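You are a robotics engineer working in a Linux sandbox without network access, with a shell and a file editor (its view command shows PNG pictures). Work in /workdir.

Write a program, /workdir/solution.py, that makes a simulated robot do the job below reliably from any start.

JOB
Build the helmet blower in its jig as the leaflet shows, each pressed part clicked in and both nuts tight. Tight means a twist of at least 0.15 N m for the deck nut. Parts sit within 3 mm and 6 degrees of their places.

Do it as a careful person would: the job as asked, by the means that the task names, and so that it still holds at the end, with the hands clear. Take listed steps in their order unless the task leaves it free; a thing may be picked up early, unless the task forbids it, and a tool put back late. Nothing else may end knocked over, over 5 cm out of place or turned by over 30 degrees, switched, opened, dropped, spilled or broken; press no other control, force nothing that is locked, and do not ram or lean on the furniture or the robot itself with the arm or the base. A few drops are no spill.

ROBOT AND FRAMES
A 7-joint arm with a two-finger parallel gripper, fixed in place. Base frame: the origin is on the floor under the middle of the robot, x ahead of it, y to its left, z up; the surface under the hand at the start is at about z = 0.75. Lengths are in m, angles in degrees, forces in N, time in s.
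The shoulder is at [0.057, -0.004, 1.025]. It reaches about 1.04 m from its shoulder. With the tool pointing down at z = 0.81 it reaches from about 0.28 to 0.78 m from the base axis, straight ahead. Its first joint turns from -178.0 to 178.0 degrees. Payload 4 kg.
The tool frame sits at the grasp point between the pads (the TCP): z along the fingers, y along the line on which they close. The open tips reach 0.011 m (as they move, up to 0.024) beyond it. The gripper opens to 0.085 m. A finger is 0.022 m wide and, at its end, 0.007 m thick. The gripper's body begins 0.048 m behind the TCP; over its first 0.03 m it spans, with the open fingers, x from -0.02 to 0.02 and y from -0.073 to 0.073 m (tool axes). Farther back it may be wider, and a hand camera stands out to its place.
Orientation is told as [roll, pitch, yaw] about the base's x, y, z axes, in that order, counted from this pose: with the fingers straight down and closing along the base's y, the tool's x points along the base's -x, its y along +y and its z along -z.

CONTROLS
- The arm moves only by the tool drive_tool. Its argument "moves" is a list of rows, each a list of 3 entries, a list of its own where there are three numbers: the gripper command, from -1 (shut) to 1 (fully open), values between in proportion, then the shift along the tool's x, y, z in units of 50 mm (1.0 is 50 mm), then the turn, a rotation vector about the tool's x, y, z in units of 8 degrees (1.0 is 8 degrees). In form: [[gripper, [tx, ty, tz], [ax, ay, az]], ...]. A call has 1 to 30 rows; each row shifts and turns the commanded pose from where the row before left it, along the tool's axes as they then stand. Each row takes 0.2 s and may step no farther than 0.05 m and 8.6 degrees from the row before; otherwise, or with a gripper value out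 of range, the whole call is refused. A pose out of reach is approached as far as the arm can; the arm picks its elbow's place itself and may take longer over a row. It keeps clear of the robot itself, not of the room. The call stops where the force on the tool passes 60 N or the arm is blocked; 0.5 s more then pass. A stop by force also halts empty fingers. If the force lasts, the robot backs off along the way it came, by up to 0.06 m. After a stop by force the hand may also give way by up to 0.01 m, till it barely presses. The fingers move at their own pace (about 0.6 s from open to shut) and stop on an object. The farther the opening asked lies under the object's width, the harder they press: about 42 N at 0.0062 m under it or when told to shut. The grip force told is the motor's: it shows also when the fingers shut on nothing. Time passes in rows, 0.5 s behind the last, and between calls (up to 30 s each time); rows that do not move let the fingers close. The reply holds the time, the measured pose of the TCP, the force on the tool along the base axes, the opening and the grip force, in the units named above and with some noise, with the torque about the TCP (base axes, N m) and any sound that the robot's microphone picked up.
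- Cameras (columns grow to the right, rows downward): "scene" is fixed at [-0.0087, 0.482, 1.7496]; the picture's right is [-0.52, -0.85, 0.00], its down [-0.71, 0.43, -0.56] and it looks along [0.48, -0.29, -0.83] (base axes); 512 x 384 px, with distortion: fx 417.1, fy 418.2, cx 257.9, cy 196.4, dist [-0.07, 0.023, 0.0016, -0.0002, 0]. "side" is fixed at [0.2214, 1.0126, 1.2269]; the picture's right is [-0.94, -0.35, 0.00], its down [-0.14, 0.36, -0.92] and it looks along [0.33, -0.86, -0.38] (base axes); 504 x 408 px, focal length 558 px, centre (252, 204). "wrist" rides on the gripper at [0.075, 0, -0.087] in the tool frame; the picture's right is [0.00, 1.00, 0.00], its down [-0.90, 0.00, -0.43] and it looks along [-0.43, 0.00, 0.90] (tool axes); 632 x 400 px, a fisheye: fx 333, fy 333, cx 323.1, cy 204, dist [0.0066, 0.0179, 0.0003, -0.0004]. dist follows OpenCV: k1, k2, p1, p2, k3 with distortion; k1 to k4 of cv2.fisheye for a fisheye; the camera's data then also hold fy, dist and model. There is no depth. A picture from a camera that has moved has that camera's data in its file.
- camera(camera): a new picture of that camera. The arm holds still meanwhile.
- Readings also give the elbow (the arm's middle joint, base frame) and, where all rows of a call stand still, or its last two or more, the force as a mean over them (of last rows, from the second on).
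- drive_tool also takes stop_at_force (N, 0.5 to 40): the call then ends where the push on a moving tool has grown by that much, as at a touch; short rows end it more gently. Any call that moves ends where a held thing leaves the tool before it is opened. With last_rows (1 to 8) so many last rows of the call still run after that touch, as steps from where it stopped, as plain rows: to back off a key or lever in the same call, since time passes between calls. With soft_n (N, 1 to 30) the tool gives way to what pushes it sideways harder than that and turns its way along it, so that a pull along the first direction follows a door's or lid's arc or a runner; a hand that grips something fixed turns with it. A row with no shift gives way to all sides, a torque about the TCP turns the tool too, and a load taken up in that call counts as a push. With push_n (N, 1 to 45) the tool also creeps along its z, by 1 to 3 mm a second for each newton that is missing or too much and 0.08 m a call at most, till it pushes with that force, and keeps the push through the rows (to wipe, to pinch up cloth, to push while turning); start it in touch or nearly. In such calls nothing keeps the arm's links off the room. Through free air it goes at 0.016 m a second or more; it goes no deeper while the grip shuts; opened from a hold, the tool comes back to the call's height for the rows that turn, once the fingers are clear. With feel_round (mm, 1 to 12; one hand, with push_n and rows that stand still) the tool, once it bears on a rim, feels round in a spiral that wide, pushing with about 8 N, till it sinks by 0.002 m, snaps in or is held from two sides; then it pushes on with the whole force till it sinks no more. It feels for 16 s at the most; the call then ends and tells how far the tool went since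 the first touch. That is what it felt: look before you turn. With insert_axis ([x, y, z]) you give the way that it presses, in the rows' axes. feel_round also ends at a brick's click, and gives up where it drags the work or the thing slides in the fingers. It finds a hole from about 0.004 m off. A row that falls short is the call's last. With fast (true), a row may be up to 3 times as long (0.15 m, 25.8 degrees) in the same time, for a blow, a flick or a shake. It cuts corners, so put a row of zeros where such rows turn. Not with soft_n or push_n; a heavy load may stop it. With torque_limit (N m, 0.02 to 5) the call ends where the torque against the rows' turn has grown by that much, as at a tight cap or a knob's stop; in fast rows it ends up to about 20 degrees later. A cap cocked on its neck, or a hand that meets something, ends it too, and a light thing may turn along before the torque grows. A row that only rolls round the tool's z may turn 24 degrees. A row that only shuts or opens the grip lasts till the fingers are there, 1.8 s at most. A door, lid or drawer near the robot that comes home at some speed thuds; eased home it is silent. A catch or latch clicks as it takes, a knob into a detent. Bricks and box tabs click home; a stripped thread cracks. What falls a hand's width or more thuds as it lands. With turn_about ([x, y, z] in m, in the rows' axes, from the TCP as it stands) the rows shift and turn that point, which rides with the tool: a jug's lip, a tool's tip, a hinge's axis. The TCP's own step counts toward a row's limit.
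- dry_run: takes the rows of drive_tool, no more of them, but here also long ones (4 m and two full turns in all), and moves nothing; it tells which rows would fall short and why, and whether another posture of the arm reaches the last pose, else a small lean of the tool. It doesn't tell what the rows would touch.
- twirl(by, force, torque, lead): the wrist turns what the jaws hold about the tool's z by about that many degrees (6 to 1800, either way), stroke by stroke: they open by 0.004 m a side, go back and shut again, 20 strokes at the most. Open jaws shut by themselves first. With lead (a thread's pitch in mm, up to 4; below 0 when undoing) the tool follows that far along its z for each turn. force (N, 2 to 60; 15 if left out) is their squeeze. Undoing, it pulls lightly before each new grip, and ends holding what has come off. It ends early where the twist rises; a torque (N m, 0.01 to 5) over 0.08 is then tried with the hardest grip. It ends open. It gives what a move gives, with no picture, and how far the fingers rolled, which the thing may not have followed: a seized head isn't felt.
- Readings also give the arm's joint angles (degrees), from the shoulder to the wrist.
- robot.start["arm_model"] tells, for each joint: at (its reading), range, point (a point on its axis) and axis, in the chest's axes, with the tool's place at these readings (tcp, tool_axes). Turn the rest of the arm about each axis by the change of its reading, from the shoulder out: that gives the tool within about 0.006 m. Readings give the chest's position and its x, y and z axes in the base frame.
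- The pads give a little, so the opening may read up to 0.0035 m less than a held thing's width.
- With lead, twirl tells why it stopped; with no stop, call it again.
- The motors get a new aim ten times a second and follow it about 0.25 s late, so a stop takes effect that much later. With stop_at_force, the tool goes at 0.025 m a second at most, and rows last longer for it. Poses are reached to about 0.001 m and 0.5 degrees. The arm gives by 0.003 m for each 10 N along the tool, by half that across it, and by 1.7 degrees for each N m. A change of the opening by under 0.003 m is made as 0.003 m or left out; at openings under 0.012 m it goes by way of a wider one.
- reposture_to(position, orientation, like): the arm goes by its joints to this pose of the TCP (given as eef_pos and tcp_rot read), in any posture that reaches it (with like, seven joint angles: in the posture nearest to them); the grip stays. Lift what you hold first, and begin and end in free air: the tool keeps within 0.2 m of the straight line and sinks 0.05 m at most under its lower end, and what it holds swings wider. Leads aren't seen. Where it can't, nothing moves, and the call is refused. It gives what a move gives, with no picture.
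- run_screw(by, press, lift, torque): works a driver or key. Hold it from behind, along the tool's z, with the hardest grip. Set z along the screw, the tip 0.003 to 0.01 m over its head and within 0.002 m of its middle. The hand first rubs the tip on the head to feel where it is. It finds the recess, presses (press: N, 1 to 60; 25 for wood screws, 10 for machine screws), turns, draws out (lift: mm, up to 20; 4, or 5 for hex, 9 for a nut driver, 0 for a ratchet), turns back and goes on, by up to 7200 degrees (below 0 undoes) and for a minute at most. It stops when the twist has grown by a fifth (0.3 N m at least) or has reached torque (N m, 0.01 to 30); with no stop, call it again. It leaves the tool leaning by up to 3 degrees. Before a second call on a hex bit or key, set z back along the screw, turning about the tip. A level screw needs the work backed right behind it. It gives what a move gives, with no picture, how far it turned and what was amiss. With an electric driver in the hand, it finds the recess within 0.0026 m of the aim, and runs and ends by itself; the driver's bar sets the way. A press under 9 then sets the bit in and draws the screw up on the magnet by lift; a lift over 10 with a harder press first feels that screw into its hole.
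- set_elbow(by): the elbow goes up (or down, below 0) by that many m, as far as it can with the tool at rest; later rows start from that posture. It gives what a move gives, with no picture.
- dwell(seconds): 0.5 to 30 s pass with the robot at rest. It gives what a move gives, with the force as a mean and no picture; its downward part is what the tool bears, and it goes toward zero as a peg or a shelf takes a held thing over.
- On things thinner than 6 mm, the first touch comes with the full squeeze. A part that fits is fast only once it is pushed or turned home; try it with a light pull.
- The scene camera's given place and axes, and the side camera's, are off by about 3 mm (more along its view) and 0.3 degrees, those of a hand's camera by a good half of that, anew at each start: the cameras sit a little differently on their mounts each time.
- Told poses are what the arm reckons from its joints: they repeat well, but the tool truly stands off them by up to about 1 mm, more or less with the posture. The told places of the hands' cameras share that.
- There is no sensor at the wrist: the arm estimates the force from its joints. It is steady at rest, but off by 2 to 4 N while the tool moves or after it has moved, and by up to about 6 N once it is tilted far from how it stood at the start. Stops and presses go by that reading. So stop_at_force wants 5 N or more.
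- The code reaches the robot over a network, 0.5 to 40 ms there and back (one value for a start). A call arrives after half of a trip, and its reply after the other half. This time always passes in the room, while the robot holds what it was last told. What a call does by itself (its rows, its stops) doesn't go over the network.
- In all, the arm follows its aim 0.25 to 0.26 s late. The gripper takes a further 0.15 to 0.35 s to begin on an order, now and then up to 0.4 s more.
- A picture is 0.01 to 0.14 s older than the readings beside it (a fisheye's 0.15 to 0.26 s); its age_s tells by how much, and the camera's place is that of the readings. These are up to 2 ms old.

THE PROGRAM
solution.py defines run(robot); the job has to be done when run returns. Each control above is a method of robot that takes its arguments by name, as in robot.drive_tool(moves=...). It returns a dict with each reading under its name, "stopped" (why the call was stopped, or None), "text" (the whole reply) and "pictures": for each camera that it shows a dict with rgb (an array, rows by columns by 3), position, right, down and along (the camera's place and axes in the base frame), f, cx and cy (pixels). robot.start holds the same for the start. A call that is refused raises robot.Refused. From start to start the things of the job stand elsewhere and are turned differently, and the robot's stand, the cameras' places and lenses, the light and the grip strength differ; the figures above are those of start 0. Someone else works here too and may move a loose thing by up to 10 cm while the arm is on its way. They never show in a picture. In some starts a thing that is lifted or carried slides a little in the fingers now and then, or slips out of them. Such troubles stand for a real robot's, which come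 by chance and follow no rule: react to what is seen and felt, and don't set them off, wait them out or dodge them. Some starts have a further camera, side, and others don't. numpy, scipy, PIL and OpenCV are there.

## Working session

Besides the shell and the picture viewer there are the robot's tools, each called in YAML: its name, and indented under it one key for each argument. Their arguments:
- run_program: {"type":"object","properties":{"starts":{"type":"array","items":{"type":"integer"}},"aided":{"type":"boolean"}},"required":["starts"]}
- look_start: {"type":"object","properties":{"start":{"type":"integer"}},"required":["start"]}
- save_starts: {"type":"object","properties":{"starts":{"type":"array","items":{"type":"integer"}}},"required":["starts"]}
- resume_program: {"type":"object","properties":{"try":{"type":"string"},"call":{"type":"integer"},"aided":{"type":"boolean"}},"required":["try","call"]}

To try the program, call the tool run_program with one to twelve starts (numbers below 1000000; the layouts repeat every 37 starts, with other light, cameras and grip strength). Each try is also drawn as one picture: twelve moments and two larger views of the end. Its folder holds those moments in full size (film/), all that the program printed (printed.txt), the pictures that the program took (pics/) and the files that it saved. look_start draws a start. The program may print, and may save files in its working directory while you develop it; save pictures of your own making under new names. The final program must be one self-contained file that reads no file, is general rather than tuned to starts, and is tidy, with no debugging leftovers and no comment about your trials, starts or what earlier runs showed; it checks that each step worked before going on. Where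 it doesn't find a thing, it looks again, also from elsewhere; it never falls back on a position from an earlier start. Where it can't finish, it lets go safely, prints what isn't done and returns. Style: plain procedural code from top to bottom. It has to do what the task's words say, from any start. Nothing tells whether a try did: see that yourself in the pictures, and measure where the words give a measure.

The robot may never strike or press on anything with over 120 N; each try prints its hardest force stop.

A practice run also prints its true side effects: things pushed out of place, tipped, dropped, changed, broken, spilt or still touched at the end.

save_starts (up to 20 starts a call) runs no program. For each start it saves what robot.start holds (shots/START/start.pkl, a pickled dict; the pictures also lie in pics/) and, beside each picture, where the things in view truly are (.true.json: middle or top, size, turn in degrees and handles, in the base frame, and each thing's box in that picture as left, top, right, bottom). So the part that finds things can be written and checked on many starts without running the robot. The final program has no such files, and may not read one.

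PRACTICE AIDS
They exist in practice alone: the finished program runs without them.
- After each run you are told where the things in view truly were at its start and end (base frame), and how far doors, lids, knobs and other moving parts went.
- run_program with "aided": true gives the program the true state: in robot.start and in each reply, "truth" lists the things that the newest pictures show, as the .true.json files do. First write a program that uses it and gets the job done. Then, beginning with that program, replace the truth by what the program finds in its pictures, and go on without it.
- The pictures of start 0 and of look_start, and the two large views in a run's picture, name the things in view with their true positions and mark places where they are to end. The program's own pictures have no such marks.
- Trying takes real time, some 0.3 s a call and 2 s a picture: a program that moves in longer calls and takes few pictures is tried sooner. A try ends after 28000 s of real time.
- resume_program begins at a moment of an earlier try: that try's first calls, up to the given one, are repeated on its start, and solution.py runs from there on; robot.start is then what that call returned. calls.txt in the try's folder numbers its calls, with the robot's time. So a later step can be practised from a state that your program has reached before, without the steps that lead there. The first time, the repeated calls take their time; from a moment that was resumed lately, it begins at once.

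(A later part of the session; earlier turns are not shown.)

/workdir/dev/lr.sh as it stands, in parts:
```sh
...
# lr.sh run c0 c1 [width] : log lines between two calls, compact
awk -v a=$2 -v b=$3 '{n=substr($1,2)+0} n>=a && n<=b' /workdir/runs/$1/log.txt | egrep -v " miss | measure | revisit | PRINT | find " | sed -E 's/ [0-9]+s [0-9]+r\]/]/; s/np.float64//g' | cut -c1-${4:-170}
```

run_program:
  starts: [155,158,159,163,177,148,150,152]
  aided: true

```text
start 155: the program ran to its end; ended at 2068 s after 1381 calls; force stops 0; side effects: none; picture: runs/018_start155/film.png
truly, at the start (base frame, m): air filter middle [0.387, -0.479, 0.78], turned -135.0 degrees; air filter middle [0.355, -0.51, 0.78], turned -135.0 degrees; blower deck middle [0.605, -0.204, 0.785], turned -135.0 degrees; heater ring middle [0.306, -0.541, 0.771], turned 75.0 degrees; fan motor middle [0.301, -0.411, 0.771], turned -53.0 degrees; fan middle [0.272, -0.478, 0.767], turned -135.0 degrees; thermal cutout middle [0.352, -0.431, 0.763], turned -110.0 degrees; timer middle [0.089, -0.62, 0.765], turned 108.0 degrees; deck nut middle [0.697, 0.02, 0.756], turned -31.0 degrees; deck nut middle [0.383, -0.163, 0.756], turned 176.0 degrees; air duct middle [0.204, -0.549, 0.784], turned -11.0 degrees; nozzle guard middle [0.208, -0.697, 0.774], turned 135.0 degrees; timer wheel middle [0.148, -0.646, 0.763], turned 3.0 degrees; liner prop middle [0.697, -0.124, 0.798], turned -135.0 degrees; liner prop middle [0.732, -0.159, 0.798], turned -135.0 degrees; liner prop middle [0.735, -0.085, 0.798], turned -135.0 degrees
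truly, at the end (base frame, m): air filter middle [0.387, -0.48, 0.78], turned -135.0 degrees; air filter middle [0.355, -0.511, 0.78], turned -135.0 degrees; blower deck middle [0.454, -0.355, 0.803], turned -135.0 degrees; heater ring middle [0.454, -0.355, 0.833], turned 95.0 degrees; fan motor middle [0.303, -0.413, 0.771], turned -26.0 degrees; fan middle [0.272, -0.479, 0.767], turned -135.0 degrees; thermal cutout middle [0.352, -0.431, 0.763], turned -110.0 degrees; timer middle [0.087, -0.623, 0.765], turned 108.0 degrees; deck nut middle [0.49, -0.319, 0.824], turned 20.0 degrees; deck nut middle [0.417, -0.392, 0.824], turned 112.0 degrees; air duct middle [0.454, -0.355, 0.863], turned 179.0 degrees; nozzle guard middle [0.545, -0.023, 0.768], turned 170.0 degrees; timer wheel middle [0.148, -0.646, 0.763], turned 3.0 degrees; liner prop middle [0.696, -0.125, 0.798], turned -135.0 degrees; liner prop middle [0.732, -0.16, 0.798], turned -135.0 degrees; liner prop middle [0.735, -0.086, 0.798], turned -135.0 degrees

start 158: the program ran to its end; ended at 2185 s after 1412 calls; force stops 0; side effects: none; picture: runs/018_start158/film.png
truly, at the start (base frame, m): air filter middle [0.423, -0.623, 0.756], turned -27.0 degrees; air filter middle [0.284, -0.652, 0.78], turned -135.0 degrees; blower deck middle [0.534, -0.346, 0.785], turned -135.0 degrees; heater ring middle [0.274, -0.699, 0.771], turned 50.0 degrees; fan motor middle [0.253, -0.564, 0.777], turned -135.0 degrees; fan middle [0.201, -0.619, 0.767], turned -135.0 degrees; thermal cutout middle [0.162, -0.706, 0.763], turned -31.0 degrees; timer middle [0.03, -0.719, 0.766], turned -150.0 degrees; deck nut middle [0.47, -0.277, 0.756], turned -164.0 degrees; deck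 nut middle [0.6, -0.211, 0.762], turned 104.0 degrees; air duct middle [0.221, -0.733, 0.784], turned 40.0 degrees; nozzle guard middle [0.136, -0.769, 0.774], turned -50.0 degrees; timer wheel middle [0.115, -0.698, 0.763], turned -54.0 degrees; liner prop middle [0.626, -0.265, 0.798], turned -135.0 degrees; liner prop middle [0.661, -0.3, 0.798], turned -135.0 degrees; liner prop middle [0.665, -0.226, 0.798], turned -135.0 degrees
truly, at the end (base frame, m): air filter middle [0.423, -0.623, 0.756], turned -27.0 degrees; air filter middle [0.284, -0.653, 0.78], turned -135.0 degrees; blower deck middle [0.383, -0.497, 0.803], turned -135.0 degrees; heater ring middle [0.382, -0.497, 0.833], turned 107.0 degrees; fan motor middle [0.252, -0.565, 0.777], turned -135.0 degrees; fan middle [0.201, -0.62, 0.767], turned -135.0 degrees; thermal cutout middle [0.162, -0.707, 0.763], turned -31.0 degrees; timer middle [0.03, -0.72, 0.766], turned -150.0 degrees; deck nut middle [0.346, -0.534, 0.824], turned 142.0 degrees; deck nut middle [0.419, -0.461, 0.824], turned 21.0 degrees; air duct middle [0.383, -0.497, 0.863], turned -105.0 degrees; nozzle guard middle [0.136, -0.503, 0.768], turned -75.0 degrees; timer wheel middle [0.115, -0.699, 0.763], turned -54.0 degrees; liner prop middle [0.626, -0.266, 0.798], turned -135.0 degrees; liner prop middle [0.661, -0.301, 0.798], turned -135.0 degrees; liner prop middle [0.664, -0.227, 0.798], turned -135.0 degrees

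start 159: the program ran to its end; ended at 2049 s after 1391 calls; force stops 0; side effects: none; picture: runs/018_start159/film.png
truly, at the start (base frame, m): air filter middle [0.544, -0.197, 0.78], turned 88.0 degrees; air filter middle [0.562, -0.26, 0.78], turned -90.0 degrees; blower deck middle [0.522, 0.133, 0.785], turned -90.0 degrees; heater ring middle [0.562, -0.32, 0.771], turned -90.0 degrees; fan motor middle [0.481, -0.209, 0.771], turned 7.0 degrees; fan middle [0.48, -0.296, 0.767], turned -90.0 degrees; thermal cutout middle [0.477, -0.365, 0.77], turned -90.0 degrees; timer middle [0.461, -0.463, 0.766], turned 25.0 degrees; deck nut middle [0.427, 0.255, 0.756], turned 179.0 degrees; deck nut middle [0.471, 0.357, 0.762], turned 14.0 degrees; air duct middle [0.534, -0.389, 0.784], turned 173.0 degrees; nozzle guard middle [0.521, -0.478, 0.774], turned -179.0 degrees; timer wheel middle [0.462, -0.515, 0.763], turned -123.0 degrees; liner prop middle [0.53, 0.255, 0.798], turned -90.0 degrees; liner prop middle [0.58, 0.255, 0.798], turned -90.0 degrees; liner prop middle [0.53, 0.31, 0.798], turned -90.0 degrees
truly, at the end (base frame, m): air filter middle [0.544, -0.197, 0.78], turned 88.0 degrees; air filter middle [0.562, -0.26, 0.78], turned -90.0 degrees; blower deck middle [0.523, -0.079, 0.803], turned 89.0 degrees; heater ring middle [0.523, -0.08, 0.833], turned -31.0 degrees; fan motor middle [0.481, -0.212, 0.771], turned -83.0 degrees; fan middle [0.48, -0.295, 0.767], turned -90.0 degrees; thermal cutout middle [0.477, -0.365, 0.77], turned -90.0 degrees; timer middle [0.461, -0.463, 0.766], turned 25.0 degrees; deck nut middle [0.523, -0.132, 0.824], turned 131.0 degrees; deck nut middle [0.523, -0.028, 0.824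], turned -70.0 degrees; air duct middle [0.523, -0.079, 0.863], turned -121.0 degrees; nozzle guard middle [0.352, -0.439, 0.768], turned -155.0 degrees; timer wheel middle [0.462, -0.515, 0.763], turned -123.0 degrees; liner prop middle [0.53, 0.255, 0.798], turned -90.0 degrees; liner prop middle [0.58, 0.255, 0.798], turned -90.0 degrees; liner prop middle [0.53, 0.31, 0.798], turned -90.0 degrees

start 163: the program ran to its end; ended at 2027 s after 1374 calls; force stops 0; side effects: none; picture: runs/018_start163/film.png
truly, at the start (base frame, m): air filter middle [0.352, -0.514, 0.78], turned -135.0 degrees; air filter middle [0.32, -0.546, 0.78], turned -135.0 degrees; blower deck middle [0.496, -0.186, 0.785], turned -79.0 degrees; heater ring middle [0.267, -0.589, 0.771], turned 42.0 degrees; fan motor middle [0.288, -0.457, 0.777], turned -135.0 degrees; fan middle [0.237, -0.513, 0.767], turned -135.0 degrees; thermal cutout middle [0.186, -0.546, 0.763], turned -7.0 degrees; timer middle [0.146, -0.599, 0.79], turned -135.0 degrees; deck nut middle [0.691, -0.025, 0.756], turned -81.0 degrees; deck nut middle [0.752, -0.106, 0.762], turned -62.0 degrees; air duct middle [0.207, -0.638, 0.784], turned 134.0 degrees; nozzle guard middle [0.097, -0.698, 0.773], turned -47.0 degrees; timer wheel middle [0.098, -0.614, 0.763], turned -104.0 degrees; liner prop middle [0.661, -0.159, 0.798], turned -135.0 degrees; liner prop middle [0.697, -0.194, 0.798], turned -135.0 degrees; liner prop middle [0.7, -0.12, 0.798], turned -135.0 degrees
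truly, at the end (base frame, m): air filter middle [0.353, -0.514, 0.78], turned -135.0 degrees; air filter middle [0.321, -0.546, 0.78], turned -135.0 degrees; blower deck middle [0.421, -0.39, 0.803], turned -135.0 degrees; heater ring middle [0.421, -0.39, 0.833], turned 120.0 degrees; fan motor middle [0.289, -0.458, 0.777], turned -135.0 degrees; fan middle [0.238, -0.513, 0.767], turned -135.0 degrees; thermal cutout middle [0.187, -0.546, 0.763], turned -7.0 degrees; timer middle [0.148, -0.599, 0.79], turned -135.0 degrees; deck nut middle [0.384, -0.427, 0.824], turned 173.0 degrees; deck nut middle [0.457, -0.354, 0.824], turned -83.0 degrees; air duct middle [0.421, -0.39, 0.863], turned -102.0 degrees; nozzle guard middle [0.044, -0.525, 0.768], turned -45.0 degrees; timer wheel middle [0.1, -0.615, 0.763], turned -104.0 degrees; liner prop middle [0.662, -0.159, 0.798], turned -135.0 degrees; liner prop middle [0.698, -0.195, 0.798], turned -135.0 degrees; liner prop middle [0.701, -0.12, 0.798], turned -135.0 degrees

start 177: the program ran to its end; ended at 1113 s after 609 calls; force stops 0; side effects: none; picture: runs/018_start177/film.png
truly, at the start (base frame, m): air filter middle [0.214, -0.708, 0.78], turned -134.0 degrees; air filter middle [0.284, -0.652, 0.78], turned -135.0 degrees; blower deck middle [0.463, -0.278, 0.785], turned 100.0 degrees; heater ring middle [0.235, -0.663, 0.771], turned 129.0 degrees; fan motor middle [0.489, -0.557, 0.765], turned -120.0 degrees; fan middle [0.236, -0.565, 0.767], turned -62.0 degrees; thermal cutout middle [0.193, -0.631, 0.763], turned -141.0 degrees; timer middle [0.098, -0.683, 0.766], turned -141.0 degrees; deck nut middle [0.566, -0.381, 0.762], turned 16.0 degrees; deck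 nut middle [0.52, -0.45, 0.762], turned -1.0 degrees; air duct middle [0.173, -0.749, 0.784], turned 60.0 degrees; nozzle guard middle [0.057, -0.812, 0.772], turned -25.0 degrees; timer wheel middle [0.047, -0.698, 0.757], turned -166.0 degrees; liner prop middle [0.626, -0.265, 0.798], turned -135.0 degrees; liner prop middle [0.661, -0.3, 0.798], turned -135.0 degrees; liner prop middle [0.665, -0.226, 0.798], turned -135.0 degrees
truly, at the end (base frame, m): air filter middle [0.215, -0.708, 0.78], turned -134.0 degrees; air filter middle [0.285, -0.652, 0.78], turned -135.0 degrees; blower deck middle [0.383, -0.496, 0.803], turned -135.0 degrees; heater ring middle [0.383, -0.496, 0.833], turned 175.0 degrees; fan motor middle [0.489, -0.557, 0.765], turned -120.0 degrees; fan middle [0.236, -0.566, 0.767], turned -62.0 degrees; thermal cutout middle [0.193, -0.632, 0.763], turned -141.0 degrees; timer middle [0.099, -0.683, 0.766], turned -141.0 degrees; deck nut middle [0.347, -0.534, 0.824], turned -49.0 degrees; deck nut middle [0.42, -0.46, 0.824], turned -76.0 degrees; air duct middle [0.383, -0.496, 0.863], turned -62.0 degrees; nozzle guard middle [0.383, -0.496, 0.918], turned -15.0 degrees; timer wheel middle [0.047, -0.698, 0.757], turned -166.0 degrees; liner prop middle [0.626, -0.265, 0.798], turned -135.0 degrees; liner prop middle [0.661, -0.301, 0.798], turned -135.0 degrees; liner prop middle [0.665, -0.226, 0.798], turned -135.0 degrees

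start 148: the program ran to its end; ended at 2026 s after 1368 calls; force stops 0; side effects: none; picture: runs/018_start148/film.png
truly, at the start (base frame, m): air filter middle [0.562, -0.115, 0.78], turned -90.0 degrees; air filter middle [0.562, -0.16, 0.78], turned -90.0 degrees; blower deck middle [0.472, 0.228, 0.785], turned 167.0 degrees; heater ring middle [0.562, -0.22, 0.771], turned -90.0 degrees; fan motor middle [0.477, -0.12, 0.777], turned -90.0 degrees; fan middle [0.48, -0.196, 0.767], turned -90.0 degrees; thermal cutout middle [0.477, -0.265, 0.77], turned -90.0 degrees; timer middle [0.455, -0.336, 0.766], turned 125.0 degrees; deck nut middle [0.493, 0.353, 0.762], turned -171.0 degrees; deck nut middle [0.478, 0.472, 0.756], turned 35.0 degrees; air duct middle [0.562, -0.3, 0.801], turned -90.0 degrees; nozzle guard middle [0.438, -0.41, 0.772], turned -98.0 degrees; timer wheel middle [0.504, -0.397, 0.763], turned 102.0 degrees; liner prop middle [0.53, 0.355, 0.798], turned -90.0 degrees; liner prop middle [0.58, 0.355, 0.798], turned -90.0 degrees; liner prop middle [0.53, 0.41, 0.798], turned -90.0 degrees
truly, at the end (base frame, m): air filter middle [0.562, -0.116, 0.78], turned -90.0 degrees; air filter middle [0.562, -0.161, 0.78], turned -90.0 degrees; blower deck middle [0.521, 0.02, 0.803], turned -90.0 degrees; heater ring middle [0.522, 0.02, 0.833], turned -65.0 degrees; fan motor middle [0.477, -0.121, 0.777], turned -90.0 degrees; fan middle [0.48, -0.196, 0.767], turned -90.0 degrees; thermal cutout middle [0.477, -0.266, 0.77], turned -90.0 degrees; timer middle [0.455, -0.336, 0.766], turned 125.0 degrees; deck nut middle [0.522, -0.033, 0.824], turned 112.0 degrees; deck nut middle [0.522, 0.071, 0.824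], turned 1.0 degrees; air duct middle [0.521, 0.02, 0.863], turned 180.0 degrees; nozzle guard middle [0.353, 0.38, 0.768], turned -84.0 degrees; timer wheel middle [0.504, -0.398, 0.763], turned 102.0 degrees; liner prop middle [0.53, 0.354, 0.798], turned -90.0 degrees; liner prop middle [0.58, 0.354, 0.798], turned -90.0 degrees; liner prop middle [0.53, 0.409, 0.798], turned -90.0 degrees

start 150: the program ran to its end; ended at 2027 s after 1367 calls; force stops 0; side effects: none; picture: runs/018_start150/film.png
truly, at the start (base frame, m): air filter middle [0.352, -0.585, 0.78], turned -135.0 degrees; air filter middle [0.32, -0.617, 0.78], turned -135.0 degrees; blower deck middle [0.535, -0.276, 0.785], turned -12.0 degrees; heater ring middle [0.277, -0.659, 0.771], turned -135.0 degrees; fan motor middle [0.288, -0.528, 0.777], turned -135.0 degrees; fan middle [0.217, -0.601, 0.767], turned 106.0 degrees; thermal cutout middle [0.478, -0.537, 0.76], turned 18.0 degrees; timer middle [0.105, -0.644, 0.766], turned -115.0 degrees; deck nut middle [0.636, -0.143, 0.762], turned -78.0 degrees; deck nut middle [0.76, -0.161, 0.756], turned 46.0 degrees; air duct middle [0.221, -0.716, 0.801], turned -135.0 degrees; nozzle guard middle [0.14, -0.813, 0.773], turned 40.0 degrees; timer wheel middle [0.086, -0.745, 0.763], turned -7.0 degrees; liner prop middle [0.661, -0.23, 0.798], turned -135.0 degrees; liner prop middle [0.697, -0.265, 0.798], turned -135.0 degrees; liner prop middle [0.7, -0.191, 0.798], turned -135.0 degrees
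truly, at the end (base frame, m): air filter middle [0.353, -0.585, 0.78], turned -135.0 degrees; air filter middle [0.321, -0.617, 0.78], turned -135.0 degrees; blower deck middle [0.42, -0.461, 0.803], turned -135.0 degrees; heater ring middle [0.42, -0.46, 0.833], turned -88.0 degrees; fan motor middle [0.289, -0.528, 0.777], turned -135.0 degrees; fan middle [0.218, -0.601, 0.767], turned 106.0 degrees; thermal cutout middle [0.481, -0.54, 0.76], turned 20.0 degrees; timer middle [0.106, -0.644, 0.766], turned -115.0 degrees; deck nut middle [0.383, -0.498, 0.824], turned -158.0 degrees; deck nut middle [0.457, -0.425, 0.824], turned -94.0 degrees; air duct middle [0.42, -0.461, 0.863], turned -90.0 degrees; nozzle guard middle [0.129, -0.511, 0.768], turned 90.0 degrees; timer wheel middle [0.087, -0.745, 0.763], turned -7.0 degrees; liner prop middle [0.662, -0.23, 0.798], turned -135.0 degrees; liner prop middle [0.698, -0.265, 0.798], turned -135.0 degrees; liner prop middle [0.701, -0.191, 0.798], turned -135.0 degrees

start 152: the program ran to its end; ended at 665 s after 397 calls; force stops 0; side effects: none; picture: runs/018_start152/film.png
truly, at the start (base frame, m): air filter middle [0.53, -0.193, 0.78], turned 91.0 degrees; air filter middle [0.562, -0.26, 0.78], turned -90.0 degrees; blower deck middle [0.444, 0.139, 0.785], turned -16.0 degrees; heater ring middle [0.562, -0.32, 0.771], turned -90.0 degrees; fan motor middle [0.669, -0.125, 0.765], turned 164.0 degrees; fan middle [0.48, -0.296, 0.767], turned -90.0 degrees; thermal cutout middle [0.501, -0.351, 0.763], turned -43.0 degrees; timer middle [0.429, -0.406, 0.763], turned 178.0 degrees; deck nut middle [0.477, 0.313, 0.762], turned -148.0 degrees; deck nut middle [0.573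, 0.353, 0.762], turned -163.0 degrees; air duct middle [0.562, -0.4, 0.801], turned -90.0 degrees; nozzle guard middle [0.533, -0.494, 0.774], turned -94.0 degrees; timer wheel middle [0.603, -0.502, 0.763], turned -5.0 degrees; liner prop middle [0.53, 0.255, 0.798], turned -90.0 degrees; liner prop middle [0.58, 0.255, 0.798], turned -90.0 degrees; liner prop middle [0.53, 0.31, 0.798], turned -90.0 degrees
truly, at the end (base frame, m): air filter middle [0.53, -0.193, 0.78], turned 91.0 degrees; air filter middle [0.562, -0.26, 0.78], turned -90.0 degrees; blower deck middle [0.521, -0.08, 0.803], turned -91.0 degrees; heater ring middle [0.52, -0.08, 0.833], turned -61.0 degrees; fan motor middle [0.669, -0.125, 0.765], turned 164.0 degrees; fan middle [0.48, -0.296, 0.767], turned -90.0 degrees; thermal cutout middle [0.501, -0.351, 0.763], turned -43.0 degrees; timer middle [0.429, -0.406, 0.763], turned 179.0 degrees; deck nut middle [0.521, -0.132, 0.824], turned 137.0 degrees; deck nut middle [0.522, -0.028, 0.824], turned 109.0 degrees; air duct middle [0.297, -0.407, 0.779], turned 167.0 degrees; nozzle guard middle [0.533, -0.494, 0.774], turned -94.0 degrees; timer wheel middle [0.603, -0.502, 0.763], turned -5.0 degrees; liner prop middle [0.53, 0.255, 0.798], turned -90.0 degrees; liner prop middle [0.58, 0.255, 0.798], turned -90.0 degrees; liner prop middle [0.53, 0.31, 0.798], turned -90.0 degrees
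```

```bash
cd /workdir; f(){ awk "/CHECKPOINT duct/{f=1} f" runs/018_start$1/log.txt | egrep -v " miss | measure | revisit | find | PRINT Try| host | lined " | sed -E 's/ [0-9]+s [0-9]+r\]/]/; s/np.float64//g' | cut -c1-$2; }; f 177 210 | egrep -v "hover|inspect|leaned|felt" | tail -52; echo; f 148 210 | grep -A22 -m1 "rock" ; echo; f 152 200 | tail -22
```

```text
[410] plan guard bench c2.7 w57 tipz10.8 m5/5 lean0/0 wrist27/-9 to(180.0,-170.0,-6.0 yaw15.2 tilt0.0)
[415] grip 56.8 of 56.6 32.6 [-0.5 0.1 -0.2 0.1 0.0 -0.1]
[418] put 0.3 [0.4, 0.4, 5.5] False T(0.0,-1.5,0.3 z[0.75, 0.787] tilt1 yaw-36.0)
[420] CHECKPOINT duct peakMB 233
[425] plan duct bench c2.9 w57 tipz35.6 m5/5 lean62/28 wrist-3/-5 to(336.8,-204.0,22.5 yaw-144.8 tilt90.0)
[430] grip 56.8 of 57.0 35.1 [0.5 0.1 -0.9 -0.3 -0.0 0.0]
[432] rock 1.5 [0.6 0.4 -0.7 0.1 -0.0 0.0] [1.3, 6.6, 11.7] [0.37, 1.14, -0.64] [] T(1.1,-0.9,0.3 z[0.818, 0.908] tilt180 yaw-116.0) T(0.5,-0.3,-0.3 z[0.774, 0.833] tilt0 yaw-136.0)
[434] rock 1.5 [0.6 -0.6 -0.9 -0.2 0.2 -0.4] [-2.5, 3.4, 10.5] [1.12, -0.21, -0.48] [] T(0.1,-1.9,-0.7 z[0.818, 0.909] tilt180 yaw-116.0) T(0.5,-1.3,-0.3 z[0.774, 0.834] tilt0 yaw-136.0)
[436] rock 1.5 [0.3 -0.0 -0.9 0.1 1.0 0.0] [2.0, 2.2, 8.9] [0.89, 0.69, -0.66] [] T(0.1,-0.9,0.3 z[0.818, 0.908] tilt180 yaw-116.0) T(0.5,-0.3,0.7 z[0.774, 0.833] tilt0 yaw-136.0)
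[438] rock 1.5 [2.7 -0.4 0.9 -0.1 -0.3 -0.3] [-0.6, 5.0, 10.2] [0.09, 0.02, -0.55] [] T(-0.9,0.1,-0.7 z[0.819, 0.91] tilt179 yaw-116.0) T(0.5,-0.3,-1.3 z[0.774, 0.836] tilt1 yaw-135.0)
[440] rock 2.5 [2.0 2.1 -0.2 0.6 0.3 0.7] [-0.8, 7.8, 10.8] [-0.34, 0.79, -0.75] [] T(1.1,0.1,-1.7 z[0.819, 0.91] tilt179 yaw-116.0) T(1.5,-0.3,-1.3 z[0.774, 0.836] tilt1 yaw-135.0)
[442] rock 2.5 [1.4 -1.9 -1.5 -0.3 1.0 -0.9] [-0.9, 3.8, 10.4] [1.02, -0.49, -0.55] [] T(-0.9,-1.9,-1.7 z[0.819, 0.91] tilt179 yaw-116.0) T(0.5,-1.3,-1.3 z[0.774, 0.836] tilt1 yaw-135.0)
[444] rock 2.5 [0.3 0.4 -0.8 0.1 2.1 0.1] [3.3, 2.1, 10.3] [0.84, 0.87, -0.64] [] T(0.1,-0.9,0.3 z[0.818, 0.908] tilt180 yaw-116.0) T(0.5,-0.3,-0.3 z[0.774, 0.833] tilt0 yaw-135.0)
[446] rock 2.5 [4.7 -1.0 2.2 -0.1 -1.1 -0.5] [0.0, 4.2, 10.5] [0.04, 0.07, -0.63] [] T(-1.9,2.1,-1.7 z[0.819, 0.912] tilt178 yaw-116.0) T(-0.5,0.7,-2.3 z[0.774, 0.838] tilt2 yaw-135.0)
[448] rock 3.5 [2.7 3.5 -0.5 0.9 0.3 1.4] [0.9, 7.4, 13.5] [0.07, 1.16, -0.79] [] T(2.1,1.1,-1.7 z[0.819, 0.911] tilt178 yaw-116.0) T(1.5,0.7,-2.3 z[0.774, 0.837] tilt1 yaw-135.0)
[450] rock 3.5 [1.8 -3.5 -2.2 -0.8 1.3 -1.7] [-1.0, 4.2, 12.5] [1.08, -0.3, -0.51] [] T(-1.9,-2.9,-2.7 z[0.819, 0.912] tilt178 yaw-116.0) T(-0.5,-1.3,-2.3 z[0.774, 0.838] tilt2 yaw-135.0)
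[452] rock 3.5 [-0.5 0.5 -1.9 0.2 3.3 0.3] [3.9, 1.1, 10.5] [0.77, 0.76, -0.75] [] T(1.1,-1.9,-0.7 z[0.818, 0.909] tilt179 yaw-116.0) T(1.5,-1.3,-0.3 z[0.774, 0.834] tilt1 yaw-135.0)
[454] rock 3.5 [5.0 -1.1 2.9 -0.4 -2.1 -0.6] [1.4, 3.7, 11.5] [0.15, 0.13, -0.68] [] T(-2.9,2.1,-2.7 z[0.819, 0.912] tilt178 yaw-116.0) T(-0.5,0.7,-2.3 z[0.774, 0.838] tilt2 yaw-135.0)
[456] rock 4.5 [3.8 4.9 -0.3 1.2 -0.3 2.3] [-0.4, 4.9, 14.2] [-0.03, 1.03, -0.71] [] T(3.1,2.1,-3.7 z[0.82, 0.913] tilt178 yaw-116.0) T(2.5,0.7,-3.3 z[0.774, 0.84] tilt2 yaw-135.0)
[458] rock 4.5 [2.0 -4.8 -2.4 -1.4 1.3 -2.1] [-0.9, 3.7, 12.5] [1.06, -0.51, -0.51] [] T(-2.9,-3.9,-2.7 z[0.82, 0.913] tilt178 yaw-116.0) T(-0.5,-2.3,-3.3 z[0.774, 0.839] tilt2 yaw-135.0)
[460] rock 4.5 [-0.9 0.5 -2.7 0.1 4.1 0.5] [3.0, 0.2, 11.5] [0.74, 0.94, -0.77] [] T(2.1,-2.9,-0.7 z[0.819, 0.91] tilt179 yaw-116.0) T(1.5,-1.3,-1.3 z[0.774, 0.835] tilt1 yaw-135.0)
[462] rock 4.5 [5.4 -1.6 3.6 -0.6 -3.1 -0.7] [0.7, 3.5, 10.9] [0.05, 0.11, -0.59] [] T(-2.9,2.1,-2.7 z[0.819, 0.913] tilt177 yaw-116.0) T(-0.5,0.7,-2.3 z[0.774, 0.839] tilt3 yaw-135.0)
[465] TROUBLE the duct does not come loose None
[472] plan duct bench c2.9 w57 tipz35.6 m5/5 lean62/28 wrist27/-5 to(336.8,-204.0,22.5 yaw-144.8 tilt90.0)
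[477] grip 56.8 of 57.0 35.2 [0.8 0.8 -0.7 -0.1 -0.2 0.3]
[479] rock 1.5 [0.7 0.9 -0.5 -0.0 0.1 0.4] [0.2, 3.4, 10.2] [0.2, 0.89, -0.57] [] T(1.0,0.0,0.2 z[0.818, 0.908] tilt180 yaw-115.0) T(0.5,-0.3,0.7 z[0.774, 0.833] tilt0 yaw-135.0)
[481] rock 1.5 [1.6 -0.7 -0.4 -0.4 -0.1 -0.3] [-1.7, 0.1, 11.8] [1.16, 0.0, -0.24] [] T(-0.0,-1.0,-0.8 z[0.819, 0.909] tilt179 yaw-115.0) T(0.5,-1.3,-0.3 z[0.774, 0.835] tilt1 yaw-135.0)
[483] rock 1.5 [0.6 0.7 -0.4 -0.2 1.0 0.1] [0.7, -2.0, 11.0] [1.24, 0.46, -0.39] [] T(1.0,-1.0,0.2 z[0.818, 0.908] tilt180 yaw-115.0) T(0.5,-1.3,-0.3 z[0.774, 0.833] tilt0 yaw-135.0)
[485] rock 1.5 [1.6 0.6 0.5 -0.2 -0.5 0.2] [-1.3, 2.9, 10.9] [0.4, 0.09, -0.42] [] T(-0.0,0.0,-0.8 z[0.818, 0.909] tilt180 yaw-115.0) T(0.5,-0.3,-0.3 z[0.774, 0.834] tilt0 yaw-135.0)
[487] rock 2.5 [1.4 1.9 -0.9 0.4 0.6 0.6] [1.5, 3.9, 11.0] [0.08, 1.07, -0.59] [] T(1.0,0.0,-0.8 z[0.819, 0.909] tilt179 yaw-115.0) T(0.5,-0.3,-0.3 z[0.774, 0.835] tilt1 yaw-135.0)
[489] rock 2.5 [2.0 -1.2 -0.3 -0.7 0.2 -0.9] [-2.3, 1.3, 14.1] [1.35, -0.17, -0.54] [] T(-0.0,-2.0,-0.8 z[0.819, 0.91] tilt179 yaw-115.0) T(-0.5,-1.3,-1.3 z[0.774, 0.836] tilt1 yaw-135.0)
[491] rock 2.5 [0.1 0.1 -1.4 -0.3 2.1 -0.3] [0.4, -2.2, 12.4] [1.47, 0.66, -0.3] [] T(1.0,-1.0,-0.8 z[0.818, 0.909] tilt179 yaw-115.0) T(0.5,-1.3,-0.3 z[0.774, 0.834] tilt1 yaw-135.0)
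[499] put 0.0 [-1.9, -0.1, 3.8] False T(-0.4,0.5,-0.5 z[0.747, 0.81] tilt89 yaw170.0)
[524] plan duct bench c2.6 w57 tipz34.6 m5/5 lean42/48 wrist-8/41 to(60.0,-230.0,-6.0 yaw15.2 tilt0.0)
[529] grip 55.2 of 57.0 27.1 [0.9 -0.1 -0.2 -0.1 0.0 -0.1]
[532] put 0.4 [0.0, -0.4, -0.4] True T(-0.1,0.6,0.1 z[0.75, 0.84] tilt0 yaw-77.0)
[539] plan duct seat c0.6 w57 tipz60.0 m5/5 lean0/0 wrist-3/-3
[544] grip 56.8 of 57.0 39.1 [0.4 0.2 -0.6 -0.2 0.1 -0.1]
[551] entered 15.0 of 15.0 [0.4 -0.4 -15.0 0.1 -0.0 -0.1] [-1.2, 1.3, 1.9] 0 T(0.1,-0.0,0.2 z[0.833, 0.923] tilt0 yaw-62.0)
[555] pressed 0 14.6 [-0.2 -1.6 -14.6 -0.6 0.3 0.3] [-1.9, 2.4, 14.6] 0 T(-0.4,-0.3,-0.2 z[0.832, 0.923] tilt1 yaw-63.0)
[564] entered 14.8 of 15.0 [0.3 0.4 -14.8 -0.0 0.1 -0.3] [1.3, 0.8, 1.3] 0 T(0.4,-0.5,0.0 z[0.833, 0.923] tilt0 yaw-62.0)
[568] pressed 0 0.7 [0.3 2.9 -0.7 1.2 0.7 0.1] [-2.0, 4.2, 13.9] 0 T(0.2,-0.8,-0.1 z[0.818, 0.91] tilt1 yaw-63.0)
[569] pressed 0 0.6 [0.6 3.0 -0.6 1.2 0.7 0.1] [-2.1, 4.2, 15.2] 0 T(0.3,-0.1,-0.2 z[0.818, 0.91] tilt1 yaw-63.0)
[575] poked 28 0.5 [0.5 0.0 -0.5 0.1 0.3 -0.2] [0.2, 2.2, 3.4] True 1 ['heard: snap'] T(-0.3,-1.1,0.2 z[0.818, 0.908] tilt0 yaw-62.0)
[576] CHECKPOINT guard peakMB 233
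[583] plan guard seat c2.2 w57 tipz10.8 m5/5 lean0/0 wrist-1/-3
[588] grip 55.2 of 56.6 31.2 [-0.1 0.1 0.1 -0.0 0.1 0.0]
[595] entered 7.7 of 7.7 [0.6 0.1 -7.7 0.2 0.2 0.0] [0.4, 0.3, -1.1] 0 T(0.2,-0.1,0.4 z[0.908, 0.944] tilt0 yaw-15.0)
[599] pressed 0 0.9 [0.4 1.3 -0.9 0.6 0.3 -0.2] [-0.5, 3.8, 12.7] 0 T(0.1,-0.4,0.6 z[0.901, 0.938] tilt1 yaw-15.0)
[605] poked 28 -0.0 [-0.3 -0.1 0.0 -0.1 0.4 0.1] [-2.2, -0.5, 3.3] True 1 ['heard: snap'] T(0.2,-0.4,0.8 z[0.9, 0.937] tilt0 yaw-15.0)
[609] PRINT Not done: motor, fan, right filter, left filter, timer, cutout, timer wheel, prop 1, prop 2, prop 3, prop 4
[609] FINISHED ['motor', 'fan', 'right filter', 'left filter', 'timer', 'cutout', 'timer wheel', 'prop 1', 'prop 2', 'prop 3', 'prop 4']

[429] rock 1.5 [-0.6 -0.6 -0.2 0.4 1.1 0.0] [-2.6, 4.0, 12.6] [-0.41, 0.02, 0.14] [] T(-0.7,-0.8,0.3 z[0.818, 0.908] tilt180 yaw-170.0) T(-0.6,-1.8,0.8 z[0.774, 0.833] tilt0 yaw-90.0)
[431] rock 1.5 [-0.3 -0.8 0.3 0.2 -0.4 -0.1] [-2.9, 0.5, 12.4] [0.57, 0.34, 0.09] [] T(-0.7,-0.8,0.3 z[0.818, 0.908] tilt180 yaw-170.0) T(-0.6,-1.8,0.8 z[0.774, 0.833] tilt0 yaw-90.0)
[433] rock 1.5 [-0.7 -0.9 0.1 -0.0 1.0 -0.1] [-0.7, 1.2, 10.9] [0.17, 0.58, 0.07] [] T(0.3,-0.8,0.3 z[0.818, 0.908] tilt180 yaw-170.0) T(-0.6,-1.8,0.8 z[0.774, 0.833] tilt0 yaw-90.0)
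[435] rock 1.5 [-0.2 -0.1 0.6 0.3 -0.5 0.3] [-6.4, 2.4, 9.6] [-0.21, -0.37, -0.19] [] T(-0.7,-0.8,0.3 z[0.818, 0.909] tilt180 yaw-170.0) T(-0.6,-1.8,-0.2 z[0.774, 0.833] tilt0 yaw-90.0)
[437] rock 2.5 [-1.6 -0.5 0.1 0.7 1.6 0.4] [-2.5, 4.3, 9.4] [-0.57, -0.04, 0.09] [] T(-0.7,-0.8,0.3 z[0.818, 0.908] tilt180 yaw-170.0) T(-0.6,-1.8,0.8 z[0.774, 0.833] tilt0 yaw-90.0)
[439] rock 2.5 [-0.5 -1.1 1.0 -0.0 -1.2 -0.4] [-5.2, -2.6, 10.4] [0.74, 0.52, 0.04] [] T(-0.7,-0.8,0.3 z[0.818, 0.909] tilt180 yaw-171.0) T(-0.6,-1.8,-0.2 z[0.774, 0.834] tilt0 yaw-90.0)
[441] rock 2.5 [-1.8 -0.9 0.2 -0.1 1.9 -0.6] [1.9, 2.5, 10.2] [0.24, 0.66, -0.04] [] T(0.3,-0.8,0.3 z[0.818, 0.908] tilt180 yaw-171.0) T(0.4,-1.8,-0.2 z[0.774, 0.833] tilt0 yaw-90.0)
[443] rock 2.5 [-0.3 0.9 1.7 0.8 -1.3 0.7] [-4.1, 2.1, 8.5] [-0.15, -0.33, -0.06] [] T(-1.7,-0.8,-0.7 z[0.818, 0.909] tilt179 yaw-171.0) T(-0.6,-1.8,-0.2 z[0.774, 0.834] tilt1 yaw-90.0)
[445] rock 3.5 [-2.1 0.6 0.0 1.3 2.3 0.9] [-1.2, 5.8, 7.9] [-0.65, -0.21, 0.07] [] T(-0.7,0.2,-0.7 z[0.819, 0.909] tilt179 yaw-171.0) T(-0.6,-0.8,-0.2 z[0.774, 0.834] tilt0 yaw-90.0)
[447] rock 3.5 [-0.6 -1.9 2.4 -0.5 -1.8 -1.0] [-0.9, -1.6, 8.6] [0.69, 0.55, 0.17] [] T(-0.7,-1.8,-0.7 z[0.819, 0.91] tilt179 yaw-172.0) T(-0.6,-1.8,-1.2 z[0.774, 0.835] tilt1 yaw-90.0)
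[449] rock 3.5 [-2.9 -2.2 -0.5 -0.6 2.4 -1.4] [1.7, 2.1, 7.1] [0.27, 0.49, 0.12] [] T(2.3,0.2,-0.7 z[0.819, 0.91] tilt179 yaw-173.0) T(1.4,-0.8,-1.2 z[0.774, 0.835] tilt1 yaw-90.0)
[451] rock 3.5 [-0.5 1.7 2.6 0.9 -2.1 1.2] [-2.9, 2.2, 5.9] [-0.25, -0.33, -0.04] [] T(-2.7,0.2,-1.7 z[0.819, 0.91] tilt179 yaw-173.0) T(-0.6,-0.8,-1.2 z[0.774, 0.836] tilt1 yaw-90.0)
[453] rock 4.5 [-3.0 1.6 -0.7 1.3 2.8 1.5] [0.7, 5.8, 4.6] [-0.58, -0.12, 0.22] [] T(0.3,2.2,-1.7 z[0.819, 0.91] tilt179 yaw-174.0) T(0.4,0.2,-1.2 z[0.774, 0.836] tilt1 yaw-90.0)
[455] rock 4.5 [0.0 -3.0 3.1 -0.7 -2.5 -1.3] [-1.7, -1.3, 7.7] [0.75, 0.42, 0.07] [] T(0.3,-2.8,-1.7 z[0.82, 0.911] tilt178 yaw-174.0) T(0.4,-2.8,-2.2 z[0.774, 0.838] tilt2 yaw-90.0)
[457] rock 4.5 [-4.0 -3.2 -0.9 -0.9 3.1 -2.0] [3.3, 1.8, 3.9] [0.33, 0.56, 0.29] [] T(3.3,0.2,-1.7 z[0.819, 0.911] tilt178 yaw-176.0) T(1.4,-0.8,-1.2 z[0.774, 0.837] tilt2 yaw-90.0)
[459] rock 4.5 [0.1 3.3 4.3 1.3 -3.0 2.0] [-3.4, 2.7, 7.1] [-0.34, -0.26, -0.3] [] T(-4.7,0.2,-2.7 z[0.819, 0.912] tilt178 yaw-176.0) T(-1.6,-0.8,-2.2 z[0.774, 0.838] tilt2 yaw-90.0)
[462] TROUBLE the duct does not come loose None
[469] inspect duct 0.49 (-0.5,-0.6,152.0 yaw-90.0 tilt180.0) moved [0.5 -0.4 -0.0 0.0 0.0 0.0] T(-0.2,-0.2,0.3 z[0.818, 0.908] tilt180 yaw-176.0)
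[469] plan duct bench c3.2 w57 tipz35.6 m5/5 lean62/28 wrist-48/-2 to(518.9,-147.4,22.5 yaw-149.9 tilt90.0)
[471] hover 0.72 [0.4 -0.3 0.0 -0.0 0.0 0.0] T(-0.5,-0.5,0.3 z[0.818, 0.908] tilt180 yaw-176.0)
[474] grip 55.6 of 57.0 30.9 [0.4 -0.9 -0.1 0.3 0.0 0.1]
[476] rock 1.5 [0.5 -0.5 0.1 0.6 -0.6 0.4] [0.1, 2.9, 9.8] [-0.11, 0.15, 0.32] [] T(-0.5,-0.5,0.3 z[0.818, 0.908] tilt180 yaw-176.0) T(0.4,-0.8,0.8 z[0.774, 0.833] tilt0 yaw-90.0)
[478] rock 1.5 [0.0 -0.9 -0.1 -0.1 1.1 0.1] [-2.0, -2.7, 9.4] [0.7, -0.22, 0.54] [] T(-0.5,-0.5,0.3 z[0.818, 0.908] tilt180 yaw-177.0) T(0.4,-0.8,0.8 z[0.774, 0.833] tilt0 yaw-90.0)

[316] TROUBLE the arm did not get where it was sent None
[320] TROUBLE the arm did not get where it was sent None
[324] TROUBLE the arm did not get where it was sent None
[328] TROUBLE the arm did not get where it was sent None
[332] TROUBLE the arm did not get where it was sent None
[336] TROUBLE the arm did not get where it was sent None
[340] TROUBLE the arm did not get where it was sent None
[344] TROUBLE the arm did not get where it was sent None
[348] TROUBLE the arm did not get where it was sent None
[352] TROUBLE the arm did not get where it was sent None
[356] TROUBLE the arm did not get where it was sent None
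[360] TROUBLE the arm did not get where it was sent None
[364] TROUBLE the arm did not get where it was sent None
[368] TROUBLE the arm did not get where it was sent None
[372] TROUBLE the arm did not get where it was sent None
[376] TROUBLE the arm did not get where it was sent None
[380] TROUBLE the arm did not get where it was sent None
[384] TROUBLE the arm did not get where it was sent None
[384] PRINT Stopped: the duct could not be fitted
[384] STUCK the duct could not be fitted
[397] PRINT Not done: motor, fan, right filter, left filter, timer, cutout, timer wheel, duct, guard, prop 1, prop 2, prop 3, prop 4
[397] FINISHED ['motor', 'fan', 'right filter', 'left filter', 'timer', 'cutout', 'timer wheel', 'duct', 'guard', 'prop 1', 'prop 2', 'prop 3', 'prop 4']
```

```bash
cd /workdir; wc -l src/*; ls dev; ls
```

```text
  195 src/10_geometry.py
  132 src/20_models.py
  172 src/30_arm.py
  215 src/40_vision.py
   58 src/45_search.py
  244 src/47_detect.py
  119 src/48_fallen.py
   84 src/50_travel.py
   95 src/60_survey.py
  224 src/65_plan.py
  262 src/70_handle.py
  150 src/75_fit.py
  157 src/90_job.py
 2107 total
build.py
core.py
crop.py
data.py
geo.py
hand0.py
ins.py
jig0.py
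lg.sh
lib0.py
lr.sh
m1.py
m2.py
m3.py
measure.py
mont.py
moved.py
ov.py
pics.py
slides.py
slips.py
sub.py
t1.py
t10.py
t11.py
t12.py
t13.py
t14.py
t15.py
t16.py
t2.py
t3.py
t4.py
t5.py
t6.py
t7.py
t8.py
t9.py
w_drop.py
w_explore.py
w_flip.py
w_fmt.py
w_goon.py
w_log.py
x_press.py
x_pull.py
x_survey.py
dev
pics
runs
shots
solution.py
src
src_011
src_012
src_014
src_015
src_016
start0
tmp
```

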